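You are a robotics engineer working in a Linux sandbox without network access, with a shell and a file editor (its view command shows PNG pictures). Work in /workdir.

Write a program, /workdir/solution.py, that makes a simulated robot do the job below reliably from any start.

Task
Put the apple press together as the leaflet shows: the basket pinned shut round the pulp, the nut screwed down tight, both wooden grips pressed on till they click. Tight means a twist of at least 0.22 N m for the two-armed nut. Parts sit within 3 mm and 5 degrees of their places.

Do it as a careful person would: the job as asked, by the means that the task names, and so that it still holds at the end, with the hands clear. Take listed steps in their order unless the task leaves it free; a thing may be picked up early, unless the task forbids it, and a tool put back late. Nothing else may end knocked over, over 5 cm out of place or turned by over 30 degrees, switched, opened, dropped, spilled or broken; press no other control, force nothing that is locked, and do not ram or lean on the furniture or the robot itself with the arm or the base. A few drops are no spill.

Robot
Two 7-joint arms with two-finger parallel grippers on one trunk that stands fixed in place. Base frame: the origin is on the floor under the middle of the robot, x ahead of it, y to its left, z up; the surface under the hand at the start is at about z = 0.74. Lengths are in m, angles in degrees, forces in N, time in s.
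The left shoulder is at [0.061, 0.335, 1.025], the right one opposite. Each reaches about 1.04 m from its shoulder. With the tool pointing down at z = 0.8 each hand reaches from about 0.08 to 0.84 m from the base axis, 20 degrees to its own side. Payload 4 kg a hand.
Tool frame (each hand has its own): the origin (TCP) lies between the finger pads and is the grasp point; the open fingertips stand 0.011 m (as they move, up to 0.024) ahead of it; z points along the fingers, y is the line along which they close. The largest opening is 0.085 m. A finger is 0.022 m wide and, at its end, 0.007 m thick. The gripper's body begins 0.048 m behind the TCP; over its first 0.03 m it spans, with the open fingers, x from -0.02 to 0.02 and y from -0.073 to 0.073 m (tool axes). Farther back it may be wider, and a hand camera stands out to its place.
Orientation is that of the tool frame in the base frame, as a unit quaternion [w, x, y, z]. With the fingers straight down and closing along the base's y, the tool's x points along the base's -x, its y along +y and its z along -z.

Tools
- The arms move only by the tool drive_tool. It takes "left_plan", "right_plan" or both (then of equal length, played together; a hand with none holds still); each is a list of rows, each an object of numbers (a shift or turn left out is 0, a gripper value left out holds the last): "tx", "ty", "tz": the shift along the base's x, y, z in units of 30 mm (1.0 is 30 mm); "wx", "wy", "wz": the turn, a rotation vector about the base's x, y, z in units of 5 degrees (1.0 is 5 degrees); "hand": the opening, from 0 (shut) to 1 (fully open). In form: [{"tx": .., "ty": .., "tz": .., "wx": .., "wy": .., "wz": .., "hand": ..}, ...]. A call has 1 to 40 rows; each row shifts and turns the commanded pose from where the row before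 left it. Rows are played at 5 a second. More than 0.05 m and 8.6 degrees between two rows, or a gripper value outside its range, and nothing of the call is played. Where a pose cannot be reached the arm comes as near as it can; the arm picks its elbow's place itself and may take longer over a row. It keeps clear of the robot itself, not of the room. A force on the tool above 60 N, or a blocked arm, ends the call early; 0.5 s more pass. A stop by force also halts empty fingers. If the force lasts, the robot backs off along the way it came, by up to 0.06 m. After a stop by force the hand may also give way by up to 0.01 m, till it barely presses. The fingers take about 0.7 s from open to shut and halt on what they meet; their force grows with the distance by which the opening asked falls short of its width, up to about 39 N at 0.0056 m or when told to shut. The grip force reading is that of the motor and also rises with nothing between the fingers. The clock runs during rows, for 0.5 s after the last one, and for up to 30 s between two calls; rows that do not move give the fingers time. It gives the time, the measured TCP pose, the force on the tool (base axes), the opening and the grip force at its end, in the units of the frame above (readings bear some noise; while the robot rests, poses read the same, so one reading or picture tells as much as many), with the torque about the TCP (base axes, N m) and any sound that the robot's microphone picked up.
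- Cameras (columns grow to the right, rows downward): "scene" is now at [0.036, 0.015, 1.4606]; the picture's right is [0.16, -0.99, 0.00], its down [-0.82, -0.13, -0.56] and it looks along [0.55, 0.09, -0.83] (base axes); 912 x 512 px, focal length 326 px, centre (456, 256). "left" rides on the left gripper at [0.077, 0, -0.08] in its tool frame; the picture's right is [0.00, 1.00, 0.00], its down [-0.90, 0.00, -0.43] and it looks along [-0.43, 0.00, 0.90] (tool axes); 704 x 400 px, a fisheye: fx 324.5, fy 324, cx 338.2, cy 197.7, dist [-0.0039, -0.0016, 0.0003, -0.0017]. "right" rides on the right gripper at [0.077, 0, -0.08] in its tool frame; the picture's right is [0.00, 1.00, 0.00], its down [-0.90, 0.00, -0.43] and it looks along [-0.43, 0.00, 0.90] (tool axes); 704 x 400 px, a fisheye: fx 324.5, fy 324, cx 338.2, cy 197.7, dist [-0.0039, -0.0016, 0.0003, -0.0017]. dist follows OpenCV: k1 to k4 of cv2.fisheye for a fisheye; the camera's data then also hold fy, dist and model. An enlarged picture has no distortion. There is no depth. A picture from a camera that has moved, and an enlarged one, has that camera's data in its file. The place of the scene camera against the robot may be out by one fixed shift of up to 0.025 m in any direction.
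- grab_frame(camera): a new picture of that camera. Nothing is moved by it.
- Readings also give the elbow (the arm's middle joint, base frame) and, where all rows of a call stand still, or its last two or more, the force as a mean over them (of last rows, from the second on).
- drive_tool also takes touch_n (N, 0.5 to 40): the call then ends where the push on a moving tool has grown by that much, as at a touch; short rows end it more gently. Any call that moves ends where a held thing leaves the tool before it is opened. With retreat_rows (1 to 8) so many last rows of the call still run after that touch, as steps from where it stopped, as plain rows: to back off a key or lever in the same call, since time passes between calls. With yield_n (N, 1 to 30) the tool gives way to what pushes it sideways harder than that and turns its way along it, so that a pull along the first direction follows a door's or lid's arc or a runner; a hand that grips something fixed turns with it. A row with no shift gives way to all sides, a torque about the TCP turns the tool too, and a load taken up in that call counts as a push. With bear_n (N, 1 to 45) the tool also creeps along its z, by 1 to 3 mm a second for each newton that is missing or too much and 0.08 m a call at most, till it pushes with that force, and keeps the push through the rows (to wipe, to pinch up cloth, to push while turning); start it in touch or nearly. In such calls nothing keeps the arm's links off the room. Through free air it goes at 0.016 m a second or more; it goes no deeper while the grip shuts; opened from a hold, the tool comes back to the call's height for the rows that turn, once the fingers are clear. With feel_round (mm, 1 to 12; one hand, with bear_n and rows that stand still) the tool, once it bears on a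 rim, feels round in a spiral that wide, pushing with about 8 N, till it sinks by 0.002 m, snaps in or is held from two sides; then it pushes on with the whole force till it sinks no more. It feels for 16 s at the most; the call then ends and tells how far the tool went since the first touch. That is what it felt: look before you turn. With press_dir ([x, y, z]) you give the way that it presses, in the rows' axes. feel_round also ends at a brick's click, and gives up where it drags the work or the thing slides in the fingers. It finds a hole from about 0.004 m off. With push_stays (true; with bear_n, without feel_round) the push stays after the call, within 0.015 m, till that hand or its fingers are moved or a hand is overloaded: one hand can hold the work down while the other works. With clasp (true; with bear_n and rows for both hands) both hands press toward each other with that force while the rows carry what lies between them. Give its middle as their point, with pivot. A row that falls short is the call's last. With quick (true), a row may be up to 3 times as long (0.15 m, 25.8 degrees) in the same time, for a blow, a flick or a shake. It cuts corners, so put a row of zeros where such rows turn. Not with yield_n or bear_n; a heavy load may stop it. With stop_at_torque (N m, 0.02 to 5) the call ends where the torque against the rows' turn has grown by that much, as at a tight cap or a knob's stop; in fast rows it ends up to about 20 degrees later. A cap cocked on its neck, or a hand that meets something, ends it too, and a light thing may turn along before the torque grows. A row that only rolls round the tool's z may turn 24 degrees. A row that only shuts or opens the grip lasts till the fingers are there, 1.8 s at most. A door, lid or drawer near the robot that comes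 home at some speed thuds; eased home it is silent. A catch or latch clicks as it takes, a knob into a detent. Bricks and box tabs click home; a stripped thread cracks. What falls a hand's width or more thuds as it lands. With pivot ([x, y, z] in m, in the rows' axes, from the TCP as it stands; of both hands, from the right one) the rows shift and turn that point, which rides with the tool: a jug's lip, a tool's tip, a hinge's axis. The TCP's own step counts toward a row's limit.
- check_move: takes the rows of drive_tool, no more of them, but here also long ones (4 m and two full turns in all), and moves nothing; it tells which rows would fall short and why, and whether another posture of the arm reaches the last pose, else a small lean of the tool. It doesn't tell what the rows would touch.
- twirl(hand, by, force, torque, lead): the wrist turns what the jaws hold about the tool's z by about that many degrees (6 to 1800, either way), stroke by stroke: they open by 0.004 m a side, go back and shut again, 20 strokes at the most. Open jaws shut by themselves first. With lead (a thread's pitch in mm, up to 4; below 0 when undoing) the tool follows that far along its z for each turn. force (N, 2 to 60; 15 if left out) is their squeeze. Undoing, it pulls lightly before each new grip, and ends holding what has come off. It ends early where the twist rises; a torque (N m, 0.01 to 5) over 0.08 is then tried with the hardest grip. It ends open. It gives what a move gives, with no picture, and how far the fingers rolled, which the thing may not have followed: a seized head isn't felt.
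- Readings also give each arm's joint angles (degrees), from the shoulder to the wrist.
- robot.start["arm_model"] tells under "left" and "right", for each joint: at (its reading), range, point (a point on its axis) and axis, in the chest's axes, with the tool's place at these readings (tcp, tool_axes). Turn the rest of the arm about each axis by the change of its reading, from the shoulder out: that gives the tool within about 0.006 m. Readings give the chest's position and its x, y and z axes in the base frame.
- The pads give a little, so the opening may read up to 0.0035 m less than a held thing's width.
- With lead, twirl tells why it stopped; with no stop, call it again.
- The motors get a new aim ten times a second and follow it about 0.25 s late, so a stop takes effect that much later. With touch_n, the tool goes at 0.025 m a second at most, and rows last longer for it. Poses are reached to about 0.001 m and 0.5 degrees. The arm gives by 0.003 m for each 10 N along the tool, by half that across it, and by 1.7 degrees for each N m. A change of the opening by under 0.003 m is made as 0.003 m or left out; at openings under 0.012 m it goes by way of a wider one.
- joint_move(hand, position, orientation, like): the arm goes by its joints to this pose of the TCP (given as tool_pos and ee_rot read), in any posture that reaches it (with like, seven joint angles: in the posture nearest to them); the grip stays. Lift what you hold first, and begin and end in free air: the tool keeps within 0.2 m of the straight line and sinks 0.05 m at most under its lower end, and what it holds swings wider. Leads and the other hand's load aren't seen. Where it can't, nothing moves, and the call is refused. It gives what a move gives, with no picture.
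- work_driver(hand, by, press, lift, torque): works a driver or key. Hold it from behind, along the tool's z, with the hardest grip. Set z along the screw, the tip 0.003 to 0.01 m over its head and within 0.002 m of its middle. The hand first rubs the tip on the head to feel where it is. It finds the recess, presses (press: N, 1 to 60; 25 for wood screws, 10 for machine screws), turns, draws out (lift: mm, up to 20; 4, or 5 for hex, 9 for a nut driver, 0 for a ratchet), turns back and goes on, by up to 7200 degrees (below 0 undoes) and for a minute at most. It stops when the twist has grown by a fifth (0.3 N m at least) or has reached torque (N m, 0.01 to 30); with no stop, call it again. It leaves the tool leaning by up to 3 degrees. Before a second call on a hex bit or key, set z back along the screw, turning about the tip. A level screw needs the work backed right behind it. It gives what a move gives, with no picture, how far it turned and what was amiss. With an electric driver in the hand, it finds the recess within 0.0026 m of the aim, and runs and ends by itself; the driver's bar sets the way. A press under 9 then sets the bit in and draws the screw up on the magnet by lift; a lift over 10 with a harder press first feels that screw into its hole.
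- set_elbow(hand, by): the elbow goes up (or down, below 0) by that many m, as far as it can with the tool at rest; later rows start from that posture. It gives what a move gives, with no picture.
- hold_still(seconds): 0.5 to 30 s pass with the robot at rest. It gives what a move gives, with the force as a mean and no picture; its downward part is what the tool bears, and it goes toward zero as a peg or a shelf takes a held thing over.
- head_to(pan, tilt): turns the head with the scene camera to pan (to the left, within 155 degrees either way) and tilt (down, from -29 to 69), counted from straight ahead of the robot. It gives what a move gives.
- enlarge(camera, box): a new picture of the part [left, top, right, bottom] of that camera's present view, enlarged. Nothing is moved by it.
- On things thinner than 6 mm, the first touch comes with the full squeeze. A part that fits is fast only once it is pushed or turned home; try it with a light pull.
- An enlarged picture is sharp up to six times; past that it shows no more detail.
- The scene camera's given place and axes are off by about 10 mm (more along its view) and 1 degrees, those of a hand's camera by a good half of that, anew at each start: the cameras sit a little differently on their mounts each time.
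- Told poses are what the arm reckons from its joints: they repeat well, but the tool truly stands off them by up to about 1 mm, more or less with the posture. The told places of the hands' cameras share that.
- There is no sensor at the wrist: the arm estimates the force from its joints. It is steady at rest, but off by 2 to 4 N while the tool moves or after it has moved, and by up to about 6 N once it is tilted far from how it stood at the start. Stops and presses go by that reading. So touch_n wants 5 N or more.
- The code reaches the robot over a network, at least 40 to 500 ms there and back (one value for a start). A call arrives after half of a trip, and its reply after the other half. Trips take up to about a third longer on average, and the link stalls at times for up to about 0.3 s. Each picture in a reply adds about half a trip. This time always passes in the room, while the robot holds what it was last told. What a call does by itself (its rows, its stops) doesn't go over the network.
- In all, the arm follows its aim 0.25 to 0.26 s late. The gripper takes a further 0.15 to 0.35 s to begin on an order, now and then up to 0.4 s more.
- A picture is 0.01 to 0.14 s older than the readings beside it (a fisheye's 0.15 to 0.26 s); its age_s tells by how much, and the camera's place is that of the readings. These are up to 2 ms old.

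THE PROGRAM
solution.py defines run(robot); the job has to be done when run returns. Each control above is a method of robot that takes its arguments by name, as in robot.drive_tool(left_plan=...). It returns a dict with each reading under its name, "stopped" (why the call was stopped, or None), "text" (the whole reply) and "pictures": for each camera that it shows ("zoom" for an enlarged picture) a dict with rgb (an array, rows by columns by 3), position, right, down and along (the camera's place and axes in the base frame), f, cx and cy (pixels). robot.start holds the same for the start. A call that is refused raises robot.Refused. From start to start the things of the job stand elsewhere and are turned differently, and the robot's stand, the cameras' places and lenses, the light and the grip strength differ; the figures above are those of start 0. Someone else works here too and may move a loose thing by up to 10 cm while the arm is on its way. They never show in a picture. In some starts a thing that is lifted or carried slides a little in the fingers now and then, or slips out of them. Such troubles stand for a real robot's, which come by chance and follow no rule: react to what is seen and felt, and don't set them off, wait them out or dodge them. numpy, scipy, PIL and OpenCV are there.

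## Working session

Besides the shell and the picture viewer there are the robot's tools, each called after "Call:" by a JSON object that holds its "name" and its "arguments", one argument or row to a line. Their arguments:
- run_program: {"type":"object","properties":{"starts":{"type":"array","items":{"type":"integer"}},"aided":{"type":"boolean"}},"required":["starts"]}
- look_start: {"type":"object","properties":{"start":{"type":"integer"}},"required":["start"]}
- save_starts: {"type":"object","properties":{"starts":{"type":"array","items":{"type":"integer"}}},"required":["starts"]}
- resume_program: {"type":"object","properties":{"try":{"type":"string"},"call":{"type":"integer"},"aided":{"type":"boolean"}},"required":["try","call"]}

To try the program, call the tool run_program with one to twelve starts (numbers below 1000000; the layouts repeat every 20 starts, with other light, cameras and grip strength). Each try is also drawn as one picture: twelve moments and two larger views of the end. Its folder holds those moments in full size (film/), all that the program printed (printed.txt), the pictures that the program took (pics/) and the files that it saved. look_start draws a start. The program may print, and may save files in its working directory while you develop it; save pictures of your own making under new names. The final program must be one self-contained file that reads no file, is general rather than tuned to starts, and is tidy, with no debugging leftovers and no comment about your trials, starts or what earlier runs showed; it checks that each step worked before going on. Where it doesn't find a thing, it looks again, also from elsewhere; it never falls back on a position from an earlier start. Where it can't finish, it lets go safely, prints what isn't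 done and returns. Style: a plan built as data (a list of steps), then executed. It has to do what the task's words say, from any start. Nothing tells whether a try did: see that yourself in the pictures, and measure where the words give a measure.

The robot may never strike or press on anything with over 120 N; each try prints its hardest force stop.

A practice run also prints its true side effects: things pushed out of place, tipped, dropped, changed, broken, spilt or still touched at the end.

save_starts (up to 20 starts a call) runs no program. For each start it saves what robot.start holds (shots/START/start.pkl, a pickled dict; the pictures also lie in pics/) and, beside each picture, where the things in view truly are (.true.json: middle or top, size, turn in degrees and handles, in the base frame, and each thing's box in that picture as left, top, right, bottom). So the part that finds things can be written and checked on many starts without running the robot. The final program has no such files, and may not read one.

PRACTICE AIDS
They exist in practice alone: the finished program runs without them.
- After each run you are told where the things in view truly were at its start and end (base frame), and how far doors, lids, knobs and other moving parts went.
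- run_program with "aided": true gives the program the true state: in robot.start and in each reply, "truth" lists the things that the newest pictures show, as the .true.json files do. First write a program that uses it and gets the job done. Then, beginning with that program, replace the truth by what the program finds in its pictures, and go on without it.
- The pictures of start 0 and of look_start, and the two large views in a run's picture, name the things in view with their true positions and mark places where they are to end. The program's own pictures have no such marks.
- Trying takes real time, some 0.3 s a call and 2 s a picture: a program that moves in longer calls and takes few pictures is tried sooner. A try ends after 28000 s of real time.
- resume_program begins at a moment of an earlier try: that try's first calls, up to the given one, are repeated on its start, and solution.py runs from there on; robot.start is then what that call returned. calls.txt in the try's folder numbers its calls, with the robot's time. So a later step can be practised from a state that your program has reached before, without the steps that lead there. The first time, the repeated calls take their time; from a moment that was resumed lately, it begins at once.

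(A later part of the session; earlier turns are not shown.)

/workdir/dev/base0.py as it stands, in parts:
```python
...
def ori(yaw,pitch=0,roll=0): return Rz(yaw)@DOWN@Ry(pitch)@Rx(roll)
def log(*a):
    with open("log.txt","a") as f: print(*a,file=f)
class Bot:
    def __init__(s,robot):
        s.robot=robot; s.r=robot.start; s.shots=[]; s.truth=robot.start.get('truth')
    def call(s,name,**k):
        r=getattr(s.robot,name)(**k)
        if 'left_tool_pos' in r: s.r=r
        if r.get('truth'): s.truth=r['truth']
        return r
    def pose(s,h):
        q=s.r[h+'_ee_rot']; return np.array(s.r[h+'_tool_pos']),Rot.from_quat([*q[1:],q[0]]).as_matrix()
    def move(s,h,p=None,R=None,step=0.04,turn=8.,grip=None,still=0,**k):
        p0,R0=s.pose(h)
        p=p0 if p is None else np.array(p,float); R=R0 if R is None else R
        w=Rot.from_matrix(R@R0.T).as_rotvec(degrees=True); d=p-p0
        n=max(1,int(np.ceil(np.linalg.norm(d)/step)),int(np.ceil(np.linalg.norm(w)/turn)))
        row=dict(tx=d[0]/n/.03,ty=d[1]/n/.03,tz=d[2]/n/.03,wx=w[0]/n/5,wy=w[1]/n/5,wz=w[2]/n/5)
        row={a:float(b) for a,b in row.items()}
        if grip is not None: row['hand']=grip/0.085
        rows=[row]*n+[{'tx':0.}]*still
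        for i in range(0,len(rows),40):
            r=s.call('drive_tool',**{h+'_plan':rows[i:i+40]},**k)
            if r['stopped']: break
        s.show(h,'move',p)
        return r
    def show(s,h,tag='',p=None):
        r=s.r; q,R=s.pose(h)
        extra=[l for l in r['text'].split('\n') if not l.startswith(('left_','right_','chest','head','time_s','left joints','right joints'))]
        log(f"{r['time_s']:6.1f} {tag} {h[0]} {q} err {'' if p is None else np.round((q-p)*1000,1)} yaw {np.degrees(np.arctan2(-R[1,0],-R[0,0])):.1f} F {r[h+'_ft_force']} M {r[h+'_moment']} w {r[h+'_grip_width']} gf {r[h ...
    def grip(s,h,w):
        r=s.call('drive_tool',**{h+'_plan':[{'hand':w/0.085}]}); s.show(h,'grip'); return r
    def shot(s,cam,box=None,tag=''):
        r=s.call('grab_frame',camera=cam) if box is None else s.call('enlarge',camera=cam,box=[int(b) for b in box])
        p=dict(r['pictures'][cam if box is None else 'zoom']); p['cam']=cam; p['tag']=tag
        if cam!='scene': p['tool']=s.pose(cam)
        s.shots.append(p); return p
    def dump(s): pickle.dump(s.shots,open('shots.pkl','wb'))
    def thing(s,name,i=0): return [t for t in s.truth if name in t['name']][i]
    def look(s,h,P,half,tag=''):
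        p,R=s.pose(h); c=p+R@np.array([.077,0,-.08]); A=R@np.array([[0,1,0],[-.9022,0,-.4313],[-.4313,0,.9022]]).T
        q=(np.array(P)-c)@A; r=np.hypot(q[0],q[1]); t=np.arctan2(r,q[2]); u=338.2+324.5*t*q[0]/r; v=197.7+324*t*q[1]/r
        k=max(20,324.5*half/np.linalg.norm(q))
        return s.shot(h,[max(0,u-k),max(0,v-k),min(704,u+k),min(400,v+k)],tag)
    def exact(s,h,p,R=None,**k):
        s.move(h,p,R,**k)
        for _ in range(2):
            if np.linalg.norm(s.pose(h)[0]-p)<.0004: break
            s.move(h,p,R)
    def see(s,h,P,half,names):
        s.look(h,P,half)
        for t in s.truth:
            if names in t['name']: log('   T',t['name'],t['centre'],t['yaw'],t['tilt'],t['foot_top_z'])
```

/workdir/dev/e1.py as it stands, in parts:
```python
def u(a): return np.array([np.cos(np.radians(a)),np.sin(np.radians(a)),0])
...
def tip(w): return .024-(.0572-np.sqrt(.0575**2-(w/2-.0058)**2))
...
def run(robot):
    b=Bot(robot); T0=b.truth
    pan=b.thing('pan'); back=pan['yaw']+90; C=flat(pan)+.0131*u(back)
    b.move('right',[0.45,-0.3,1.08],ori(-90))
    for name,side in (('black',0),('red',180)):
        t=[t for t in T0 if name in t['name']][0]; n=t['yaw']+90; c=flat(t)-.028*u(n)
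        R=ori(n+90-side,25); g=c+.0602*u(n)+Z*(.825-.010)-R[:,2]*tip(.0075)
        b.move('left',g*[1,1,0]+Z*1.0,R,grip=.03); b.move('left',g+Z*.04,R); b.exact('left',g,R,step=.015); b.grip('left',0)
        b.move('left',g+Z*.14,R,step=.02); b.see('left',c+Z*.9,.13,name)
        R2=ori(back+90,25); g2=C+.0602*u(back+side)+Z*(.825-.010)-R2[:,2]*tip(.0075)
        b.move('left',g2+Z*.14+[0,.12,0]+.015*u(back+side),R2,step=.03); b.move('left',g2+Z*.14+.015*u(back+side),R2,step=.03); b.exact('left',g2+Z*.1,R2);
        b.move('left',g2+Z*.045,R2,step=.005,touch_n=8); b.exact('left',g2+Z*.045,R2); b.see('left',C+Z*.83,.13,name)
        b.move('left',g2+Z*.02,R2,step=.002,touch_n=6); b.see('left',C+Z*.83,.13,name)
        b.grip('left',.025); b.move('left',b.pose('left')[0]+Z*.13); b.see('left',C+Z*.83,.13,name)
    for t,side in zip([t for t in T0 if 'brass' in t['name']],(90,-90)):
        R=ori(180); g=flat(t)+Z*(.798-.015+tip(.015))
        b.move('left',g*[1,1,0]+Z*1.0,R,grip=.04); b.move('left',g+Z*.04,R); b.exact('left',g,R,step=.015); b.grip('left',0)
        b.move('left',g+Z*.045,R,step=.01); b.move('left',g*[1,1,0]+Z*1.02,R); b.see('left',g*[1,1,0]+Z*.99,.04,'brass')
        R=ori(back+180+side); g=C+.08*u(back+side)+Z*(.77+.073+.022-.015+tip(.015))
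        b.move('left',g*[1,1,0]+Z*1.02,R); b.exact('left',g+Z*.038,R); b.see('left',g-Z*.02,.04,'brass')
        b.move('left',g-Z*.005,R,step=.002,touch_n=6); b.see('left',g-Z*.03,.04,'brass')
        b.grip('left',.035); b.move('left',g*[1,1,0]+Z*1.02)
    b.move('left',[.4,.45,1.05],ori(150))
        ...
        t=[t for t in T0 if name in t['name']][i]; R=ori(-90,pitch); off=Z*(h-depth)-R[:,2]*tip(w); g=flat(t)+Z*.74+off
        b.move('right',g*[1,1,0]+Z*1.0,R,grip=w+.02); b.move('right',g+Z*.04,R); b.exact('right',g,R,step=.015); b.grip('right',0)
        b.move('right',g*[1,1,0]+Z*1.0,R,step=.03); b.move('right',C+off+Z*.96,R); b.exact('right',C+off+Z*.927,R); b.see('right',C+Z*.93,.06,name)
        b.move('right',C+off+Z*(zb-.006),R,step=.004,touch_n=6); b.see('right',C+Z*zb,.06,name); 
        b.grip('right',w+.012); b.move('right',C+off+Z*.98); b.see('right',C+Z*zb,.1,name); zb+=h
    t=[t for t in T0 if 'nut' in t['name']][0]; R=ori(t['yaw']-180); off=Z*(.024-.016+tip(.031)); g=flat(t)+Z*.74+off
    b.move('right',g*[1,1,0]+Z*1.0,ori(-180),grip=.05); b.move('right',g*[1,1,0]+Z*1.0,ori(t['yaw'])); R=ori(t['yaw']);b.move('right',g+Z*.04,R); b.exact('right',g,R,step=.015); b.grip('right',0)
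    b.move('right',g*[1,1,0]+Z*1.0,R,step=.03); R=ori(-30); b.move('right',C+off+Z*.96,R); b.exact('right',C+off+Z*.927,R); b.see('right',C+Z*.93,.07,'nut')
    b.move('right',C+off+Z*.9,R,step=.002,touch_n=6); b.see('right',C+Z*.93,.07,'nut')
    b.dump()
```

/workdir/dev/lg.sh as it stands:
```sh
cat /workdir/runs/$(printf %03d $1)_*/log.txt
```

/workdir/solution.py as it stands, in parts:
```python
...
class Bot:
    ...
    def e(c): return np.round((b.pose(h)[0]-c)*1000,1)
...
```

```bash
cd /workdir/dev; sh lg.sh 6 | tr -s ' '
```

```text
[ 100. 0. -100.] 4 0 [ 1. -0.4 -0.4] [0.2, -0.4, 0.5] 1.4
[0. 0. 0.] 1 0 [ 0.4 0.2 -0.3] [0.9, 0.3, -1.0] 2.1
[0. 0. 0.] 5 0 [ 0.4 0.2 -0.3] [0.9, 0.3, -1.1] 3.7
[0.5 0. 0. ] 1 0 [-0.1 0.2 -0.3] [0.9, 0.3, -1.1] 4.4
[0.5 0. 0. ] 1 0 [ 0.4 0.1 -0.3] [-0.7, -0.6, -1.3] 5.2
[-0.5 0. 0. ] 1 0 [ 0.2 -0.1 -0.5] [0.4, 0.3, -1.0] 5.9
[0. 0.5 0. ] 1 0 [-0.3 -0.7 -0.2] [0.8, 1.2, 0.2] 6.7
[ 0. -1. 0.] 1 0 [-0.1 -0.7 -0.1] [0.0, -0.4, 0.0] 7.4
[ 0. 100. 0.] 3 0 [-0.6 -0.3 -0.3] [0.6, -0.4, -3.1] 8.6
[0. 0. 0.] 1 0 [ 0.2 -0.1 -0.1] [0.4, -0.6, -1.6] 9.3
[0. 0. 0.] 5 0 [ 0.2 -0.1 -0.1] [0.4, -0.6, -1.6] 10.8
[0.5 0. 0. ] 1 0 [-0.3 -0.1 -0.1] [0.3, -0.6, -1.6] 11.6
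[0.5 0. 0. ] 1 0 [ 0.2 0.1 -0.2] [1.1, -0.1, -2.5] 12.3
[-0.5 0. 0. ] 1 0 [ 0.7 0.1 -0.2] [1.1, -0.1, -2.6] 13.1
[0. 0.5 0. ] 1 0 [ 0.7 -0.4 -0.2] [1.1, -0.1, -2.6] 13.8
[ 0. -1. 0.] 1 0 [-0.2 -0.6 0. ] [0.5, -2.3, -2.0] 14.6
[ 0. 0. -50.] 2 0 [-0.1 -0.5 0.2] [0.7, -1.3, -0.9] 15.5
[0. 0. 0.] 1 0 [-0.1 -0.5 0. ] [0.7, -1.4, -1.2] 16.3
[0. 0. 0.] 5 0 [-0.1 -0.5 0. ] [0.7, -1.3, -1.3] 17.8
[0.5 0. 0. ] 1 0 [-0.6 -0.5 0. ] [0.8, -1.4, -1.3] 18.6
[0.5 0. 0. ] 1 0 [ 0.1 -0.2 0.3] [0.7, -0.5, -0.2] 19.3
[-0.5 0. 0. ] 1 0 [ 0.6 -0.2 0.3] [0.7, -0.4, -0.2] 20.1
[0. 0.5 0. ] 1 0 [ 0.6 -0.7 0.4] [0.7, -0.5, -0.2] 20.8
[ 0. -1. 0.] 1 0 [0.6 0.2 0.3] [0.7, -0.5, -0.2] 21.6
[-50. -80. 0.] 5 0 [-0.2 0.1 -0.3] [-0.1, -0.3, -0.4] 23.1
[0. 0. 0.] 1 0 [ 0.1 0.3 -0.3] [-0.2, -0.5, -0.4] 23.9
[0. 0. 0.] 5 0 [ 0.1 0.3 -0.2] [-0.2, -0.4, -0.4] 25.4
[0.5 0. 0. ] 1 0 [-0.4 0.3 -0.3] [-0.3, -0.4, -0.4] 26.2
[0.5 0. 0. ] 1 0 [-0.1 -0.3 -0.3] [-0.9, -0.3, -1.1] 26.9
[-0.5 0. 0. ] 1 0 [ 0.4 -0.1 -0.1] [-0.9, -0.3, -1.1] 27.7
[0. 0.5 0. ] 1 0 [ 0.4 -0.6 -0.1] [-0.9, -0.3, -1.1] 28.4
[ 0. -1. 0.] 1 0 [ 0.4 0.4 -0.1] [-0.9, -0.3, -1.1] 29.4
[ 0. 0. -30.] 10 0 [ 0.4 -0.6 0.3] [0.7, -0.7, -1.3] 31.9
[0. 0. 0.] 1 0 [ 0.4 -0.6 0.5] [0.7, -0.7, -1.3] 32.6
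[0. 0. 0.] 5 0 [ 0.4 -0.6 0.5] [0.7, -0.7, -1.3] 34.2
[0.5 0. 0. ] 1 0 [-0.1 -0.6 0.5] [0.7, -0.7, -1.4] 34.9
[0.5 0. 0. ] 1 0 [ 0.3 -0.4 -0.5] [2.5, -0.5, -1.1] 35.7
[-0.5 0. 0. ] 1 0 [ 0.7 -0.4 -0.5] [2.4, -0.6, -1.2] 36.4
[0. 0.5 0. ] 1 0 [-0.6 0.1 -0.5] [1.7, -0.3, -1.9] 37.2
[ 0. -1. 0.] 1 0 [ 0. -0.5 -0.1] [-0.7, -0.1, -1.8] 38.0
```

```bash
cd /workdir/dev; python3 - <<'E'
s=open('base0.py').read()
s=s.replace("s.shots=[];","s.shots=[]; s.cmd={h:s.pose(h) for h in ('left','right')};")
s=s.replace("p0,R0=s.pose(h)\n","p0,R0=s.cmd[h]\n")
s=s.replace("        s.show(h,'move',p)\n","        s.cmd[h]=s.pose(h) if r['stopped'] else (p,R)\n        s.show(h,'move',p)\n")
s=s.replace("""        for _ in range(2):
            if np.linalg.norm(s.pose(h)[0]-p)<.0004: break
            s.move(h,p,R)
""","").replace("s.move(h,p,R,**k)\n","s.move(h,p,R,still=2,**k)\n")
s=s.replace("""stop {r['stopped']} {extra}")""","""{[e[:170] for e in extra]}")""")
s=s.replace("if names in t['name']: log","if names in t['name'] and (t['centre'][2]>.78 or 'pan' in names): log").replace("        s.look(h,P,half)\n","        s.look(h,P,half); log('   T pan',[(t['centre'],t['yaw']) for t in s.truth if 'pan' in t['name']])\n")
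open('base0.py','w').write(s)
s=open('e1.py').read()
i=s.index("        R=ori(n+90-side,25)"); j=s.index("    for t,side in zip")
s=s[:i]+'''        R=ori(n+90-side,25); g=c+.0602*u(n)+Z*(.825-.009)-R[:,2]*tip(.0075)+.0034*u(n-90-side)
        b.move('left',g*[1,1,0]+Z*1.0,R,grip=.03); b.move('left',g+Z*.04,R); b.exact('left',g,R,step=.015); b.grip('left',0)
        b.move('left',g+Z*.2,R,step=.02); b.see('left',c+Z*.98,.1,name)
        R2=ori(back+90,25); g2=C+.0602*u(back+side)+Z*(.825-.009)-R2[:,2]*tip(.0075)+.0034*u(back-90); o=u(back+side)
        b.move('left',g2+Z*.2+.012*o,R2,step=.03); b.move('left',g2+Z*.1+.012*o,R2,step=.03)
        b.move('left',g2+Z*.05+.012*o,R2,step=.005,touch_n=6); b.exact('left',g2+Z*.05,R2,step=.005); b.see('left',C+Z*.83,.13,name)
        b.move('left',g2+Z*.02,R2,step=.002,touch_n=5); b.see('left',C+Z*.83,.13,name)
        b.grip('left',.025); b.move('left',b.pose('left')[0]+Z*.13); b.see('left',C+Z*.83,.13,name)
'''+s[j:]
s=s.replace("b.move('right',C+off+Z*.9,R,step=.002,touch_n=6); b.see('right',C+Z*.93,.07,'nut')","""b.move('right',C+off+Z*.9,R,step=.002,touch_n=5); b.see('right',C+Z*.93,.07,'nut')
    for k in range(1):
        r=b.call('drive_tool',right_plan=[{'wz':-3.}]*16,bear_n=5); b.cmd['right']=b.pose('right'); b.show('right','turn'); b.see('right',C+Z*.93,.07,'nut')""")
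open('e1.py','w').write(s)
E
cat base0.py e1.py > ../solution.py
```

```text
(no output)
```

Call:
{"name": "run_program", "arguments": {
  "starts": [0],
  "aided": true
}}

```text
start 0: the program ran to its end; ended at 202 s after 127 calls; force stops 0; side effects: press nut is still touched; picture: runs/007_start0/film.png
truly, at the start (base frame, m): iron press pan middle [0.515, 0.115, 0.83], turned -103.0 degrees; basket half with black eyes middle [0.586, 0.346, 0.783], turned -56.0 degrees; basket half with red eyes middle [0.391, 0.338, 0.783], turned 71.0 degrees; pressing disc middle [0.608, -0.074, 0.756], turned -81.0 degrees; thick steel washer middle [0.383, -0.198, 0.744], turned -112.0 degrees; brass-headed pin middle [0.452, 0.5, 0.771], turned -84.0 degrees; dark spacer block middle [0.406, -0.069, 0.747], turned -63.0 degrees; brass-headed pin middle [0.598, 0.518, 0.771], turned -84.0 degrees; dark spacer block middle [0.491, -0.094, 0.747], turned -72.0 degrees; two-armed nut middle [0.326, -0.141, 0.76], turned -93.0 degrees; wooden grip middle [0.477, -0.251, 0.761], turned -78.0 degrees; wooden grip middle [0.674, -0.283, 0.761], turned -125.0 degrees
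truly, at the end (base frame, m): iron press pan middle [0.515, 0.115, 0.83], turned -103.0 degrees; basket half with black eyes middle [0.615, 0.251, 0.783], turned -58.0 degrees; basket half with red eyes middle [0.392, 0.338, 0.783], turned 71.0 degrees; pressing disc middle [0.611, -0.076, 0.756], turned -91.0 degrees; thick steel washer middle [0.527, 0.112, 0.864], turned -114.0 degrees; brass-headed pin middle [0.536, 0.185, 0.777], turned -85.0 degrees; dark spacer block middle [0.529, 0.112, 0.837], turned -75.0 degrees; brass-headed pin middle [0.425, -0.045, 0.747], turned 24.0 degrees; dark spacer block middle [0.527, 0.112, 0.852], turned -76.0 degrees; two-armed nut middle [0.528, 0.112, 0.93], turned 90.0 degrees; wooden grip middle [0.477, -0.251, 0.761], turned -78.0 degrees; wooden grip middle [0.674, -0.283, 0.761], turned -125.0 degrees; leaflet middle [0.798, 0.113, 0.873], turned -95.0 degrees; pin holder middle [0.452, 0.5, 0.758], turned -84.0 degrees; pin holder middle [0.598, 0.518, 0.758], turned -84.0 degrees
```

```bash
cd /workdir/dev; sh lg.sh 7 | grep -E "grip|  T|stop|turn" | sed 's/ j7 [-0-9.]*//; s/stopped in row//; s/the force on the tool changed by.*/TOUCH/' | awk '/T pan/{if($0==p)next;p=$0}1' | tr -s ' '| cut -c1-260
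```

```text
 10.8 grip l [0.6093 0.3688 0.8385] err yaw 124.1 F [-0.5, -1.8, -0.3] M [0.21, 0.05, 0.16] w 0.0 gf 28.2 []
 T pan [([0.515, 0.115, 0.83], -103.0)]
 T basket half with black eyes [0.615, 0.251, 0.783] -58.0 0 [0.74, 0.825]
 T basket half with black eyes [0.615, 0.251, 0.783] -58.0 0 [0.74, 0.825]
 T basket half with black eyes [0.615, 0.251, 0.783] -58.0 0 [0.74, 0.825]
 26.7 grip l [0.5879 0.105 0.8579] err yaw 77.0 F [1.1, 0.0, -0.6] M [-0.03, 0.09, 0.01] w 0.0248 gf 0.0 []
 T basket half with black eyes [0.615, 0.251, 0.783] -58.0 0 [0.74, 0.825]
 34.9 grip l [0.3633 0.3549 0.8374] err yaw 70.7 F [0.6, -1.2, -1.1] M [0.19, 0.31, 0.09] w 0.0092 gf 38.8 []
 37.4 move l [0.3631 0.3547 1.0378] err [ 0.3 -0.3 -0.2] yaw 70.7 F [1.1, -1.0, -1.5] M [0.19, 0.31, 0.01] w 0.0 gf 31.2 ['heard: thud', ' 10 (left hand): the held thing left the tool; the commanded pose is now the measured one']
 T basket half with red eyes [0.392, 0.338, 0.783] 71.0 0 [0.74, 0.825]
 T basket half with red eyes [0.392, 0.338, 0.783] 71.0 0 [0.74, 0.825]
 T basket half with red eyes [0.392, 0.338, 0.783] 71.0 0 [0.74, 0.825]
 50.6 grip l [0.4705 0.1319 0.8568] err yaw 77.0 F [0.7, -0.6, -0.9] M [0.14, 0.12, 0.21] w 0.0248 gf 0.1 []
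 T basket half with red eyes [0.392, 0.338, 0.783] 71.0 0 [0.74, 0.825]
 59.6 grip l [0.4522 0.4989 0.8057] err yaw -180.0 F [0.4, -1.0, 0.1] M [0.22, 0.12, 0.07] w 0.0148 gf 38.9 []
 T brass-headed pin [0.452, 0.5, 0.984] -84.0 0 [0.957, 1.011]
 T brass-headed pin [0.546, 0.189, 0.876] -7.0 0 [0.849, 0.903]
 T brass-headed pin [0.547, 0.189, 0.832] -7.0 0 [0.805, 0.859]
 73.4 grip l [0.5464 0.1897 0.8665] err yaw -103.2 F [-0.4, -0.1, -1.1] M [0.05, 0.07, 0.04] w 0.0352 gf 0.1 []
 81.6 grip l [0.5985 0.5175 0.8055] err yaw 179.9 F [0.5, 0.4, -0.5] M [-0.04, 0.15, 0.0] w 0.0148 gf 38.5 []
 T brass-headed pin [0.598, 0.517, 0.983] -84.0 0 [0.956, 1.01]
 T brass-headed pin [0.511, 0.035, 0.876] 176.0 0 [0.849, 0.903]
 T brass-headed pin [0.51, 0.034, 0.831] 176.0 0 [0.804, 0.858]
 95.9 grip l [0.5098 0.034 0.8655] err yaw 77.3 F [0.4, 0.7, -1.0] M [-0.05, 0.03, 0.09] w 0.0356 gf 0.0 []
 108.4 grip r [ 0.6081 -0.084 0.782 ] err yaw -90.1 F [-0.8, 0.0, 0.2] M [0.02, -0.12, 0.15] w 0.0396 gf 38.9 []
 110.4 move r [ 0.6083 -0.0839 1.0023] err [ 0.3 -0.4 2.3] yaw -90.1 F [-0.3, -2.8, -0.5] M [0.28, -0.12, 0.04] w 0.0 gf 23.5 [' 8 (right hand): the held thing left the tool; the commanded pose is now the measured one']
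 115.6 move r [0.5279 0.1021 0.9456] err [ 0.1 -0.4 86.2] yaw -90.1 F [-0.7, -2.3, 0.9] M [-0.07, -0.13, 0.16] w 0.0 gf 27.5 [" 8 (right hand): TOUCH
 117.0 grip r [0.5282 0.1028 0.9459] err yaw -90.1 F [-0.2, -0.8, -0.2] M [0.14, 0.02, 0.13] w 0.052 gf 0.1 []
 125.1 grip r [ 0.4064 -0.0671 0.7682] err yaw -89.7 F [-0.4, -1.7, 5.9] M [0.39, -0.11, 0.08] w 0.0496 gf 37.8 []
 T dark spacer block [0.528, 0.11, 0.929] -69.0 1 [0.921, 0.937]
 133.6 move r [0.5276 0.1138 0.904 ] err [-0.2 1.7 30. ] yaw -89.8 F [1.4, 1.6, -1.4] M [0.09, 0.2, 0.24] w 0.0492 gf 38.2 [" 14 (right hand): TOUCH
 T dark spacer block [0.528, 0.111, 0.882] -69.0 1 [0.874, 0.89]
 134.8 grip r [0.5279 0.1127 0.9054] err yaw -89.8 F [0.3, -0.3, 0.0] M [-0.04, 0.03, 0.12] w 0.0624 gf 0.0 []
 T dark spacer block [0.529, 0.112, 0.837] -75.0 0 [0.83, 0.845]
 142.7 grip r [ 0.4916 -0.0952 0.765 ] err yaw -90.1 F [0.2, -1.4, -3.7] M [0.04, 0.08, 0.1] w 0.0488 gf 38.5 []
 T dark spacer block [0.529, 0.112, 0.837] -75.0 0 [0.83, 0.845]
 T dark spacer block [0.528, 0.112, 0.934] -72.0 0 [0.927, 0.942]
 T dark spacer block [0.529, 0.112, 0.837] -75.0 0 [0.83, 0.845]
 T dark spacer block [0.528, 0.112, 0.872] -72.0 0 [0.864, 0.879]
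 154.4 grip r [0.5284 0.1108 0.8891] err yaw -90.1 F [0.1, -2.0, -0.2] M [0.33, 0.01, 0.24] w 0.062 gf 0.0 []
 T dark spacer block [0.529, 0.112, 0.837] -75.0 0 [0.83, 0.845]
 T dark spacer block [0.528, 0.112, 0.852] -76.0 0 [0.845, 0.86]
 164.6 grip r [ 0.3829 -0.1993 0.7654] err yaw -90.1 F [-1.1, -0.9, 0.3] M [0.07, -0.2, 0.11] w 0.038 gf 38.9 []
 T thick steel washer [0.528, 0.113, 0.931] -112.0 1 [0.927, 0.935]
 T thick steel washer [0.529, 0.112, 0.884] -112.0 1 [0.88, 0.888]
 174.7 grip r [0.5283 0.111 0.9055] err yaw -90.2 F [0.3, -1.8, -2.0] M [0.34, -0.09, 0.16] w 0.0496 gf 0.0 []
 T thick steel washer [0.527, 0.112, 0.864] -114.0 0 [0.86, 0.868]
 186.5 grip r [ 0.3269 -0.1421 0.7724] err yaw -93.1 F [-1.2, -1.3, 0.2] M [0.1, -0.15, 0.25] w 0.0304 gf 38.1 []
 T two-armed nut [0.527, 0.111, 0.941] -30.0 0 [0.921, 0.961]
 194.7 move r [0.5291 0.1117 0.9511] err [ 1.3 -0.4 19.6] yaw -30.2 F [-0.2, -0.3, -2.6] M [0.13, -0.12, 0.16] w 0.0304 gf 38.8 [" 8 (right hand): TOUCH
 T two-armed nut [0.528, 0.112, 0.932] -30.0 0 [0.912, 0.952]
 201.6 turn r [0.5275 0.1134 0.9497] err yaw 90.1 F [-1.3, 1.6, 1.2] M [0.4, -0.23, 0.08] w 0.0304 gf 38.7 []
 T two-armed nut [0.528, 0.112, 0.93] 90.0 0 [0.91, 0.95]
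```

```bash
cd /workdir/dev; cat > e1.py <<'E'
def u(a): return np.array([np.cos(np.radians(a)),np.sin(np.radians(a)),0])
Z=np.array([0,0,1.])
def tip(w): return .024-(.0572-np.sqrt(.0575**2-(w/2-.0058)**2))
def flat(t): return np.array([*t['centre'][:2],0])
def near(b,name,p): return min([t for t in b.truth if name in t['name']],key=lambda t:np.linalg.norm(np.array(t['centre'])-p))
def pick(b,h,t,grasp,w,half):
    name=t['name']
    for k in range(5):
        g,R=grasp(t)
        b.move(h,g*[1,1,0]+Z*1.0,R,grip=w+.022); b.exact(h,g+Z*.08,R); b.look(h,t['centre'],half*1.5,'hover '+name)
        t2=near(b,name,t['centre'])
        if np.linalg.norm(flat(t2)-flat(t))>.003: log('  T MOVED',t2); t=t2; continue
        b.exact(h,g,R,step=.02); b.grip(h,0)
        b.move(h,g+Z*.045,R,step=.01); b.exact(h,g+Z*.22,R,step=.03)
        b.look(h,np.array(t['centre'])+Z*.22,half,'held '+name); t2=near(b,name,np.array(t['centre'])+Z*.22); log('  T held',name,(np.array(t2['centre'])-t['centre']-Z*.22)*1000,t2['yaw']-t['yaw'],t2['tilt'],b.r[h+'_grip_width'])
        if b.r[h+'_grip_width']>.003: return t2
        b.shot(h); t=near(b,name,t['centre'])
def run(robot):
    b=Bot(robot); T0=b.truth
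    def centre():
        pan=b.thing('pan'); back=pan['yaw']+90; return flat(pan)+.0131*u(back),back
    C,back=centre()
    b.move('right',[0.45,-0.3,1.08],ori(-90))
    for name,side in (('black',0),('red',180)):
        def grasp(t):
            n=t['yaw']+90; c=flat(t)-.028*u(n); R=ori(n+90-side,25)
            return c+.0602*u(n)+Z*(.825-.009)-R[:,2]*tip(.0075)+.0034*u(n-90-side),R
        pick(b,'left',[t for t in T0 if name in t['name']][0],grasp,.008,.09)
        R2=ori(back+90,25); g2=C+.0602*u(back+side)+Z*(.825-.009)-R2[:,2]*tip(.0075)+.0034*u(back-90); o=u(back+side)
        b.exact('left',g2+Z*.2+.012*o,R2,step=.03); b.see('left',C+Z*.9,.11,name); b.move('left',g2+Z*.1+.012*o,R2,step=.03)
        b.move('left',g2+Z*.05+.012*o,R2,step=.005,touch_n=6); b.exact('left',g2+Z*.05,R2,step=.005); b.see('left',C+Z*.83,.11,name)
        b.move('left',g2+Z*.02,R2,step=.002,touch_n=5); b.see('left',C+Z*.83,.11,name)
        b.grip('left',.025); b.move('left',b.pose('left')[0]+Z*.13); b.move('left',C+[0,.04,1.0],ori(back+90,25),still=2); b.see('left',C+Z*.83,.12,name)
    for t,side in zip([t for t in T0 if 'brass' in t['name']],(90,-90)):
        pick(b,'left',t,lambda t:(flat(t)+Z*(.798-.015+tip(.015)),ori(180)),.015,.035)
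        R=ori(back+180+side); g=C+.08*u(back+side)+Z*(.77+.073+.022-.015+tip(.015))
        b.move('left',g*[1,1,0]+Z*1.02,R); b.exact('left',g+Z*.038,R); b.see('left',g-Z*.02,.04,'brass')
        b.move('left',g-Z*.005,R,step=.002,touch_n=6); b.see('left',g-Z*.03,.04,'brass')
        b.grip('left',.035); b.move('left',g*[1,1,0]+Z*1.02,still=2); b.see('left',C+Z*.83,.12,'ask')
    b.move('left',[.4,.45,1.05],ori(150))
    zb=.83
    for name,i,h,w,depth,pitch in (('disc',0,.032,.04,.013,25),('spacer',0,.015,.05,.012,0),('spacer',1,.015,.05,.012,0),('washer',0,.008,.038,.0065,0)):
        t=[t for t in T0 if name in t['name']][i]; R=ori(-90,pitch); off=Z*(h-depth)-R[:,2]*tip(w)
        pick(b,'right',t,lambda t:(flat(t)+Z*.74+off,R),w,w*.7+.03*(name=='disc'))
        b.move('right',C+off+Z*.96,R); b.exact('right',C+off+Z*.927,R); b.see('right',C+Z*.93,.06,name)
        b.move('right',C+off+Z*(zb-.006),R,step=.004,touch_n=6); b.see('right',C+Z*zb,.06,name); 
        b.grip('right',w+.012); b.move('right',C+off+Z*.98); b.see('right',C+Z*zb,.1,name); zb+=h
    t=[t for t in T0 if 'nut' in t['name']][0]; off=Z*(.024-.014+tip(.031))
    pick(b,'right',t,lambda t:(flat(t)+Z*.74+off,ori(t['yaw'])),.031,.07)
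    R=ori(-30); b.move('right',C+off+Z*.96,R); b.exact('right',C+off+Z*.927,R); b.see('right',C+Z*.93,.07,'nut')
    b.move('right',C+off+Z*.9,R,step=.002,touch_n=5); b.see('right',C+Z*.93,.07,'nut')
    r=b.call('drive_tool',right_plan=[{'wz':-3.,'tz':-.003/24/.03}]*16); b.cmd['right']=b.pose('right'); b.show('right','turn'); b.see('right',C+Z*.93,.07,'nut')
    b.grip('right',.045); b.exact('right',b.pose('right')[0]+Z*.02); b.see('right',C+Z*.93,.07,'nut')
    b.dump()
E
cat base0.py e1.py > ../solution.py; cat > lg2.sh <<'E'
sh /workdir/dev/lg.sh $1 | grep -E "${2:-grip|  T|stop|turn|heard}" | sed 's/ j7 [-0-9.]*//; s/stopped in row//; s/the force on the tool changed by.*/TOUCH/' | awk '/T pan/{if($0==p)next;p=$0}1' | tr -s ' '| cut -c1-${3:-260}
E
```

```text
(no output)
```

Call:
{"name": "run_program", "arguments": {
  "starts": [0],
  "aided": true
}}

```text
start 0: the program ran to its end; ended at 230 s after 165 calls; force stops 0; side effects: none; picture: runs/008_start0/film.png
truly, at the start (base frame, m): iron press pan middle [0.515, 0.115, 0.83], turned -103.0 degrees; basket half with black eyes middle [0.586, 0.346, 0.783], turned -56.0 degrees; basket half with red eyes middle [0.391, 0.338, 0.783], turned 71.0 degrees; pressing disc middle [0.608, -0.074, 0.756], turned -81.0 degrees; thick steel washer middle [0.383, -0.198, 0.744], turned -112.0 degrees; brass-headed pin middle [0.452, 0.5, 0.771], turned -84.0 degrees; dark spacer block middle [0.406, -0.069, 0.747], turned -63.0 degrees; brass-headed pin middle [0.598, 0.518, 0.771], turned -84.0 degrees; dark spacer block middle [0.491, -0.094, 0.747], turned -72.0 degrees; two-armed nut middle [0.326, -0.141, 0.76], turned -93.0 degrees; wooden grip middle [0.477, -0.251,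 0.761], turned -78.0 degrees; wooden grip middle [0.674, -0.283, 0.761], turned -125.0 degrees
truly, at the end (base frame, m): iron press pan middle [0.515, 0.115, 0.83], turned -103.0 degrees; basket half with black eyes middle [0.555, 0.105, 0.813], turned -104.0 degrees; basket half with red eyes middle [0.498, 0.12, 0.816], turned 72.0 degrees; pressing disc middle [0.528, 0.113, 0.846], turned -81.0 degrees; thick steel washer middle [0.527, 0.113, 0.896], turned -114.0 degrees; brass-headed pin middle [0.517, 0.29, 0.747], turned 29.0 degrees; dark spacer block middle [0.527, 0.112, 0.87], turned -63.0 degrees; brass-headed pin middle [0.512, 0.033, 0.837], turned 174.0 degrees; dark spacer block middle [0.528, 0.111, 0.884], turned -75.0 degrees; two-armed nut middle [0.528, 0.112, 0.93], turned 90.0 degrees; wooden grip middle [0.477, -0.251, 0.761], turned -78.0 degrees; wooden grip middle [0.674, -0.283, 0.761], turned -125.0 degrees; leaflet middle [0.798, 0.113, 0.873], turned -95.0 degrees; pin holder middle [0.452, 0.5, 0.758], turned -84.0 degrees; pin holder middle [0.598, 0.518, 0.758], turned -84.0 degrees
```

```bash
cd /workdir/dev; sh lg2.sh 8 "  T|stop|turn|heard"; tail -2 ../runs/008*/calls.txt
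```

```text
 T held basket half with black eyes [ 0. -1. 1.] 1.0 1 0.0092
 T pan [([0.515, 0.115, 0.83], -103.0)]
 T basket half with black eyes [0.568, 0.102, 0.983] -102.0 1 [0.94, 1.027]
 T basket half with black eyes [0.555, 0.105, 0.833] -102.0 1 [0.79, 0.877]
 26.3 move l [0.5886 0.1049 0.8737] err [ 0.6 -0.3 15.7] yaw 77.1 F [1.5, -0.2, -2.4] M [0.01, -0.05, 0.16] w 0.0092 gf 39.0 [" 11 (left hand): TOUCH
 T basket half with black eyes [0.555, 0.106, 0.819] -102.0 3 [0.773, 0.865]
 T basket half with black eyes [0.558, 0.105, 0.816] -100.0 6 [0.766, 0.866]
 T held basket half with red eyes [-1. 0. -0.] 0.0 1 0.0092
 T basket half with red eyes [0.488, 0.12, 0.983] 77.0 1 [0.94, 1.026]
 T basket half with red eyes [0.5, 0.119, 0.833] 77.0 1 [0.789, 0.876]
 51.8 move l [0.47 0.1325 0.8764] err [-0.6 0.2 18.4] yaw 76.8 F [0.0, -0.2, -2.0] M [0.12, 0.18, 0.12] w 0.0092 gf 39.1 [" 8 (left hand): TOUCH
 T basket half with red eyes [0.501, 0.118, 0.822] 77.0 2 [0.777, 0.866]
 T basket half with red eyes [0.498, 0.119, 0.816] 75.0 6 [0.766, 0.866]
 T held brass-headed pin [ 0. 0. -8.] 7.0 1 0.0144
 70.9 move l [0.5038 0.3307 1.0242] err [-42. 140.7 4.2] yaw -137.7 F [-0.1, -0.1, -0.3] M [0.16, 0.04, -0.01] w 0.0 gf 27.4 ['heard: thud', ' 6 (left hand): the held thing left the tool; the commanded pose is now the measured one']
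 77.6 move l [0.5461 0.1903 0.8773] err [0.3 0.3 8. ] yaw -103.1 F [-1.1, -1.0, 1.6] M [0.15, 0.03, 0.01] w 0.0 gf 27.9 [" 21 (left hand): TOUCH
 T basket half with black eyes [0.559, 0.105, 0.816] -101.0 6 [0.766, 0.866]
 T basket half with red eyes [0.498, 0.12, 0.816] 73.0 5 [0.766, 0.866]
 T held brass-headed pin [ 1. 0. -0.] 0.0 0 0.0148
 T brass-headed pin [0.509, 0.033, 0.876] 173.0 0 [0.849, 0.903]
 101.9 move l [0.5096 0.0337 0.8733] err [-0.2 -0.4 4. ] yaw 77.3 F [-0.1, -0.1, -1.1] M [0.13, 0.11, -0.01] w 0.0148 gf 38.9 [" 22 (left hand): TOUCH
 T brass-headed pin [0.509, 0.033, 0.838] 173.0 0 [0.811, 0.865]
 T basket half with black eyes [0.555, 0.105, 0.813] -104.0 0 [0.77, 0.855]
 T basket half with red eyes [0.498, 0.119, 0.816] 72.0 5 [0.766, 0.866]
 T held pressing disc [ 0. 1. -0.] 0.0 0 0.0396
 T pressing disc [0.529, 0.112, 0.944] -81.0 0 [0.927, 0.96]
 128.3 move r [0.5281 0.1023 0.8703] err [ 0.3 -0.2 6.9] yaw -90.0 F [-0.2, -1.6, -0.6] M [0.34, -0.05, 0.24] w 0.0396 gf 38.1 [" 26 (right hand): TOUCH
 T pressing disc [0.528, 0.113, 0.846] -81.0 0 [0.83, 0.862]
 T pressing disc [0.528, 0.113, 0.846] -81.0 0 [0.83, 0.862]
 T held dark spacer block [-1. 0. -0.] 0.0 0 0.05
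 T dark spacer block [0.528, 0.113, 0.934] -63.0 0 [0.927, 0.942]
 149.6 move r [0.5274 0.1116 0.8864] err [-0.4 -0.5 6.4] yaw -90.0 F [-0.7, -2.4, 2.7] M [0.39, -0.22, 0.21] w 0.05 gf 38.5 [" 18 (right hand): TOUCH
 T dark spacer block [0.528, 0.112, 0.87] -63.0 0 [0.862, 0.877]
 T dark spacer block [0.528, 0.112, 0.87] -63.0 0 [0.862, 0.877]
 T held dark spacer block [1. 0. 1.] -3.0 0 0.0484
 T dark spacer block [0.528, 0.112, 0.87] -63.0 0 [0.862, 0.877]
 T dark spacer block [0.528, 0.111, 0.935] -75.0 0 [0.927, 0.942]
 171.3 move r [0.5279 0.1119 0.9011] err [ 0.1 -0.2 6.1] yaw -90.0 F [-0.3, -0.4, 0.0] M [-0.04, -0.02, 0.16] w 0.0484 gf 37.0 [" 15 (right hand): TOUCH
 T dark spacer block [0.528, 0.112, 0.87] -63.0 0 [0.862, 0.877]
 T dark spacer block [0.528, 0.111, 0.885] -75.0 0 [0.877, 0.892]
 T dark spacer block [0.528, 0.112, 0.87] -63.0 0 [0.862, 0.877]
 T dark spacer block [0.528, 0.111, 0.885] -75.0 0 [0.877, 0.892]
 183.1 move r [ 0.3826 -0.198 0.8081] err [-0.4 0. -1.2] yaw -89.8 F [0.3, -2.5, -0.7] M [0.27, -0.1, -0.11] w 0.0268 gf 0.0 [' 5 (right hand): the held thing left the tool; the commanded pose is now the measured one']
 T held thick steel washer [ 6. -1. -220.] -2.0 0 0.0
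 T held thick steel washer [ 0. 1. -0.] 0.0 0 0.0376
 T thick steel washer [0.527, 0.113, 0.931] -114.0 0 [0.927, 0.935]
 202.6 move r [0.5271 0.1125 0.9169] err [-0.7 0.4 6.6] yaw -90.0 F [0.8, -2.7, -0.2] M [0.17, 0.1, 0.24] w 0.0376 gf 38.4 [" 11 (right hand): TOUCH
 T thick steel washer [0.527, 0.113, 0.896] -114.0 0 [0.892, 0.9]
 T thick steel washer [0.527, 0.113, 0.896] -114.0 0 [0.892, 0.9]
 T held two-armed nut [ 1. 0. -0.] 0.0 0 0.0304
 T two-armed nut [0.528, 0.112, 0.946] -30.0 0 [0.926, 0.967]
 223.2 move r [0.5281 0.1125 0.9456] err [ 0.3 0.4 12.1] yaw -30.1 F [-0.7, -2.2, -2.0] M [0.25, -0.18, 0.14] w 0.0304 gf 38.7 [" 9 (right hand): TOUCH
 T two-armed nut [0.528, 0.112, 0.932] -30.0 0 [0.912, 0.952]
 227.6 turn r [0.528 0.1124 0.9439] err yaw 90.2 F [0.1, -2.4, -4.5] M [0.14, 0.13, 0.14] w 0.0304 gf 37.8 []
 T two-armed nut [0.528, 0.112, 0.93] 90.0 0 [0.91, 0.95]
 T two-armed nut [0.528, 0.112, 0.93] 90.0 0 [0.91, 0.95]
164 230.2 s drive_tool
165 230.2 s enlarge
```

```bash
cd /workdir/dev; sed -n '1,/^def run/p' e1.py | head -n -1 > aid.py; cat > e2.py <<'E'
def run(robot):
    b=Bot(robot); C=np.array([.528,.112,0])
    b.exact('right',C+Z*(.934-.005+tip(.031)),step=.01)
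    for k in range(3):
        r=b.call('twirl',hand='right',by=1800,force=20,torque=0.33,lead=3); b.cmd['right']=b.pose('right'); b.show('right','turn'); log(r['text'].split('\n')[0]); 
        b.see('right',C+Z*.92,.07,'nut')
        if r['stopped']: break
    b.move('right',C+Z*1.02,grip=.05,still=2); b.see('right',C+Z*.92,.1,'e')
    n=b.thing('nut'); b.move('right',None,ori(-150)); b.move('right',[.48,-.25,1.02],ori(-180),still=2); b.shot('scene')
    for t,s in zip([t for t in b.truth if 'grip' in t['name']],(0,180)):
        off=Z*(.042-.02+tip(.024))
        pick(b,'right',t,lambda t:(flat(t)+Z*.74+off,ori(-180)),.024,.035)
        a=(n['yaw']+s+180)%360-360; R=ori(-180); P=flat(n)+.053*u(n['yaw']+s)+Z*n['foot_top_z'][0]
        b.move('right',P+off+Z*.07,R); b.exact('right',P+off+Z*.044,R); b.see('right',P+Z*.04,.04,'grip')
        for f in (5,10,10,10):
            b.move('right',P+off+Z*.014,R,step=.002,touch_n=f); b.see('right',P+Z*.04,.04,'grip')
            if 'click' in b.r['text']: break
        b.grip('right',.045); b.move('right',P+off+Z*.07,R,still=2); b.see('right',C+Z*.92,.1,'grip')
    b.dump()
E
cat base0.py aid.py e2.py > ../solution.py
```

```text
(no output)
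```

Call:
{"name": "resume_program", "arguments": {
  "try": "008_start0",
  "call": 165,
  "aided": true
}}

```text
start 0: the program ran to its end; ended at 467 s after 56 calls; force stops 0; side effects: none; picture: runs/009_start0/film.png
truly, at the start (base frame, m): iron press pan middle [0.515, 0.115, 0.83], turned -103.0 degrees; basket half with black eyes middle [0.586, 0.346, 0.783], turned -56.0 degrees; basket half with red eyes middle [0.391, 0.338, 0.783], turned 71.0 degrees; pressing disc middle [0.608, -0.074, 0.756], turned -81.0 degrees; thick steel washer middle [0.383, -0.198, 0.744], turned -112.0 degrees; brass-headed pin middle [0.452, 0.5, 0.771], turned -84.0 degrees; dark spacer block middle [0.406, -0.069, 0.747], turned -63.0 degrees; brass-headed pin middle [0.598, 0.518, 0.771], turned -84.0 degrees; dark spacer block middle [0.491, -0.094, 0.747], turned -72.0 degrees; two-armed nut middle [0.326, -0.141, 0.76], turned -93.0 degrees; wooden grip middle [0.477, -0.251, 0.761], turned -78.0 degrees; wooden grip middle [0.674, -0.283, 0.761], turned -125.0 degrees
truly, at the end (base frame, m): iron press pan middle [0.515, 0.115, 0.83], turned -103.0 degrees; basket half with black eyes middle [0.555, 0.104, 0.813], turned -104.0 degrees; basket half with red eyes middle [0.497, 0.12, 0.816], turned 71.0 degrees; pressing disc middle [0.528, 0.113, 0.846], turned -81.0 degrees; thick steel washer middle [0.527, 0.113, 0.896], turned -114.0 degrees; brass-headed pin middle [0.517, 0.29, 0.747], turned 29.0 degrees; dark spacer block middle [0.528, 0.112, 0.869], turned -63.0 degrees; brass-headed pin middle [0.51, 0.033, 0.823], turned 169.0 degrees; dark spacer block middle [0.528, 0.111, 0.884], turned -76.0 degrees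; two-armed nut middle [0.528, 0.112, 0.92], turned -57.0 degrees; wooden grip middle [0.557, 0.068, 0.943], turned -76.0 degrees; wooden grip middle [0.5, 0.156, 0.943], turned -136.0 degrees; pin holder middle [0.452, 0.5, 0.758], turned -84.0 degrees; leaflet middle [0.798, 0.113, 0.873], turned -95.0 degrees; pin holder middle [0.598, 0.518, 0.758], turned -84.0 degrees
```

```bash
cd /workdir/dev; sh lg2.sh 9 "  T|stop|turn|heard" 600
```

```text
 293.0 turn r [0.5279 0.1136 0.9475] err yaw 49.4 F [1.7, -0.7, -0.2] M [0.03, 0.23, 0.04] w 0.0472 gf 0.0 ['fingers rolled: 760.0', 'strokes: 5']
 T pan [([0.515, 0.115, 0.83], -103.0)]
 T two-armed nut [0.528, 0.112, 0.926] 49.0 0 [0.906, 0.946]
 353.6 turn r [0.528 0.1127 0.9422] err yaw 59.1 F [0.8, -2.0, 0.5] M [0.17, 0.1, 0.04] w 0.0472 gf 0.2 ['fingers rolled: 710.0', 'strokes: 5']
 T two-armed nut [0.528, 0.112, 0.922] 60.0 0 [0.902, 0.942]
 407.7 turn r [0.5276 0.1126 0.9417] err yaw -176.4 F [-0.3, -3.9, -1.1] M [0.49, 0.05, 0.12] w 0.046 gf 0.1 ['fingers rolled: 475.0', 'strokes: 5', 'stopped: the twist at the wrist rose to the torque asked for']
 T two-armed nut [0.528, 0.112, 0.92] -57.0 0 [0.9, 0.94]
 T iron press pan [0.515, 0.115, 0.83] -103.0 0 [0.74, 0.921]
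 T basket half with black eyes [0.555, 0.105, 0.813] -103.0 0 [0.77, 0.855]
 T basket half with red eyes [0.496, 0.12, 0.816] 71.0 6 [0.766, 0.866]
 T pressing disc [0.528, 0.113, 0.846] -81.0 0 [0.83, 0.862]
 T thick steel washer [0.527, 0.113, 0.896] -114.0 0 [0.892, 0.9]
 T dark spacer block [0.527, 0.112, 0.869] -63.0 0 [0.862, 0.877]
 T brass-headed pin [0.51, 0.033, 0.823] 169.0 0 [0.796, 0.85]
 T dark spacer block [0.528, 0.111, 0.884] -75.0 0 [0.877, 0.892]
 T two-armed nut [0.528, 0.112, 0.92] -57.0 0 [0.9, 0.94]
 T leaflet [0.798, 0.113, 0.873] -95.0 0 [0.74, 1.005]
 T held wooden grip [ 0. -1. -0.] 1.0 0 0.0228
 T wooden grip [0.558, 0.067, 0.965] -77.0 0 [0.943, 0.986]
 429.5 move r [0.5565 0.0684 0.9838] err [-0.4 0.8 23.8] yaw 179.9 F [-0.4, 0.2, -1.3] M [-0.03, -0.01, 0.25] w 0.0228 gf 38.7 [" 6 (right hand): TOUCH
 T wooden grip [0.557, 0.068, 0.958] -77.0 0 [0.937, 0.979]
 431.2 move r [0.5569 0.0668 0.9842] err [ 0. -0.8 24.2] yaw 179.8 F [-1.5, -1.9, -0.4] M [0.31, -0.2, -0.12] w 0.0228 gf 39.0 [" 5 (right hand): TOUCH
 T wooden grip [0.558, 0.067, 0.959] -76.0 1 [0.938, 0.98]
 434.4 move r [0.5565 0.0684 0.968 ] err [-0.4 0.8 8. ] yaw 179.9 F [-0.8, 0.3, 1.4] M [0.08, 0.05, 0.22] w 0.0228 gf 38.5 [" 12 (right hand): TOUCH
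 T wooden grip [0.557, 0.068, 0.943] -76.0 1 [0.921, 0.964]
 436.3 move r [0.5567 0.0683 0.968 ] err [-0.2 0.7 8. ] yaw -179.4 F [-0.5, -0.6, 0.5] M [0.06, 0.13, 0.22] w 0.0228 gf 38.6 [" 5 (right hand): TOUCH
 T wooden grip [0.557, 0.068, 0.943] -76.0 1 [0.921, 0.964]
 T wooden grip [0.557, 0.068, 0.943] -76.0 0 [0.922, 0.964]
 T held wooden grip [-1. -1. -0.] 0.0 0 0.0232
 T wooden grip [0.557, 0.068, 0.943] -76.0 0 [0.922, 0.964]
 T wooden grip [0.499, 0.155, 0.955] -136.0 1 [0.934, 0.976]
 458.9 move r [0.4991 0.1559 0.9775] err [-0. -0.5 17.5] yaw 179.5 F [-0.7, -1.0, -0.6] M [0.12, 0.1, 0.15] w 0.0228 gf 38.9 [" 10 (right hand): TOUCH
 T wooden grip [0.557, 0.068, 0.943] -76.0 0 [0.922, 0.964]
 T wooden grip [0.499, 0.156, 0.943] -136.0 2 [0.921, 0.964]
 460.7 move r [0.499 0.1558 0.9775] err [-0.1 -0.6 17.5] yaw 179.8 F [-0.9, -2.1, -0.2] M [0.11, -0.13, 0.22] w 0.0228 gf 38.8 [" 6 (right hand): TOUCH
 T wooden grip [0.557, 0.068, 0.943] -76.0 0 [0.922, 0.964]
 T wooden grip [0.499, 0.156, 0.943] -135.0 2 [0.921, 0.964]
 462.5 move r [0.4989 0.1558 0.9775] err [-0.2 -0.6 17.5] yaw 179.8 F [0.2, -1.4, 0.0] M [0.11, 0.06, 0.04] w 0.0228 gf 39.0 [" 6 (right hand): TOUCH
 T wooden grip [0.557, 0.068, 0.943] -76.0 0 [0.922, 0.964]
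 T wooden grip [0.499, 0.156, 0.943] -135.0 2 [0.921, 0.964]
 464.4 move r [0.499 0.1559 0.9775] err [-0.1 -0.5 17.5] yaw -179.8 F [-0.3, -2.0, -0.3] M [0.17, -0.04, 0.11] w 0.0228 gf 38.9 [" 6 (right hand): TOUCH
 T wooden grip [0.557, 0.068, 0.943] -76.0 0 [0.922, 0.964]
 T wooden grip [0.499, 0.156, 0.943] -135.0 2 [0.921, 0.964]
 T wooden grip [0.557, 0.068, 0.943] -76.0 0 [0.922, 0.964]
 T wooden grip [0.5, 0.156, 0.943] -136.0 0 [0.922, 0.964]
```

```bash
cd /workdir/dev; tail -1 ../runs/009*/calls.txt; cat > e2.py <<'E'
def run(robot):
    b=Bot(robot); C=np.array([.528,.112,0])
    for P,mode in (([.5,.156,.922],0),([.557,.068,.922],1)):
        P=np.array(P); off=Z*(.042-.02+tip(.024))
        b.move('right',P+off+Z*.06,grip=.045); b.exact('right',P+off); b.grip('right',0)
        for f in (12,16,20,25,30):
            if mode: b.move('right',P+off-Z*.015,step=.001,touch_n=f)
            else: b.call('drive_tool',right_plan=[{'tx':0.}]*5,bear_n=f); b.cmd['right']=b.pose('right'); b.show('right','turn')
            c='click' in b.r['text']; b.see('right',P+Z*.02,.04,'grip')
            if c: break
        b.grip('right',.045); b.move('right',P+off+Z*.06,still=2); b.see('right',C+Z*.92,.1,'grip')
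    b.move('right',[.4,-.1,1.0],ori(-90)); b.move('right',[.45,-.05,.85],ori(-90,-50),still=2); b.look('right',C+Z*.85,.12)
    b.shot('scene',[405,175,495,280])
    b.dump()
E
cat base0.py aid.py e2.py > ../solution.py
```

```text
221 466.8 s enlarge
```

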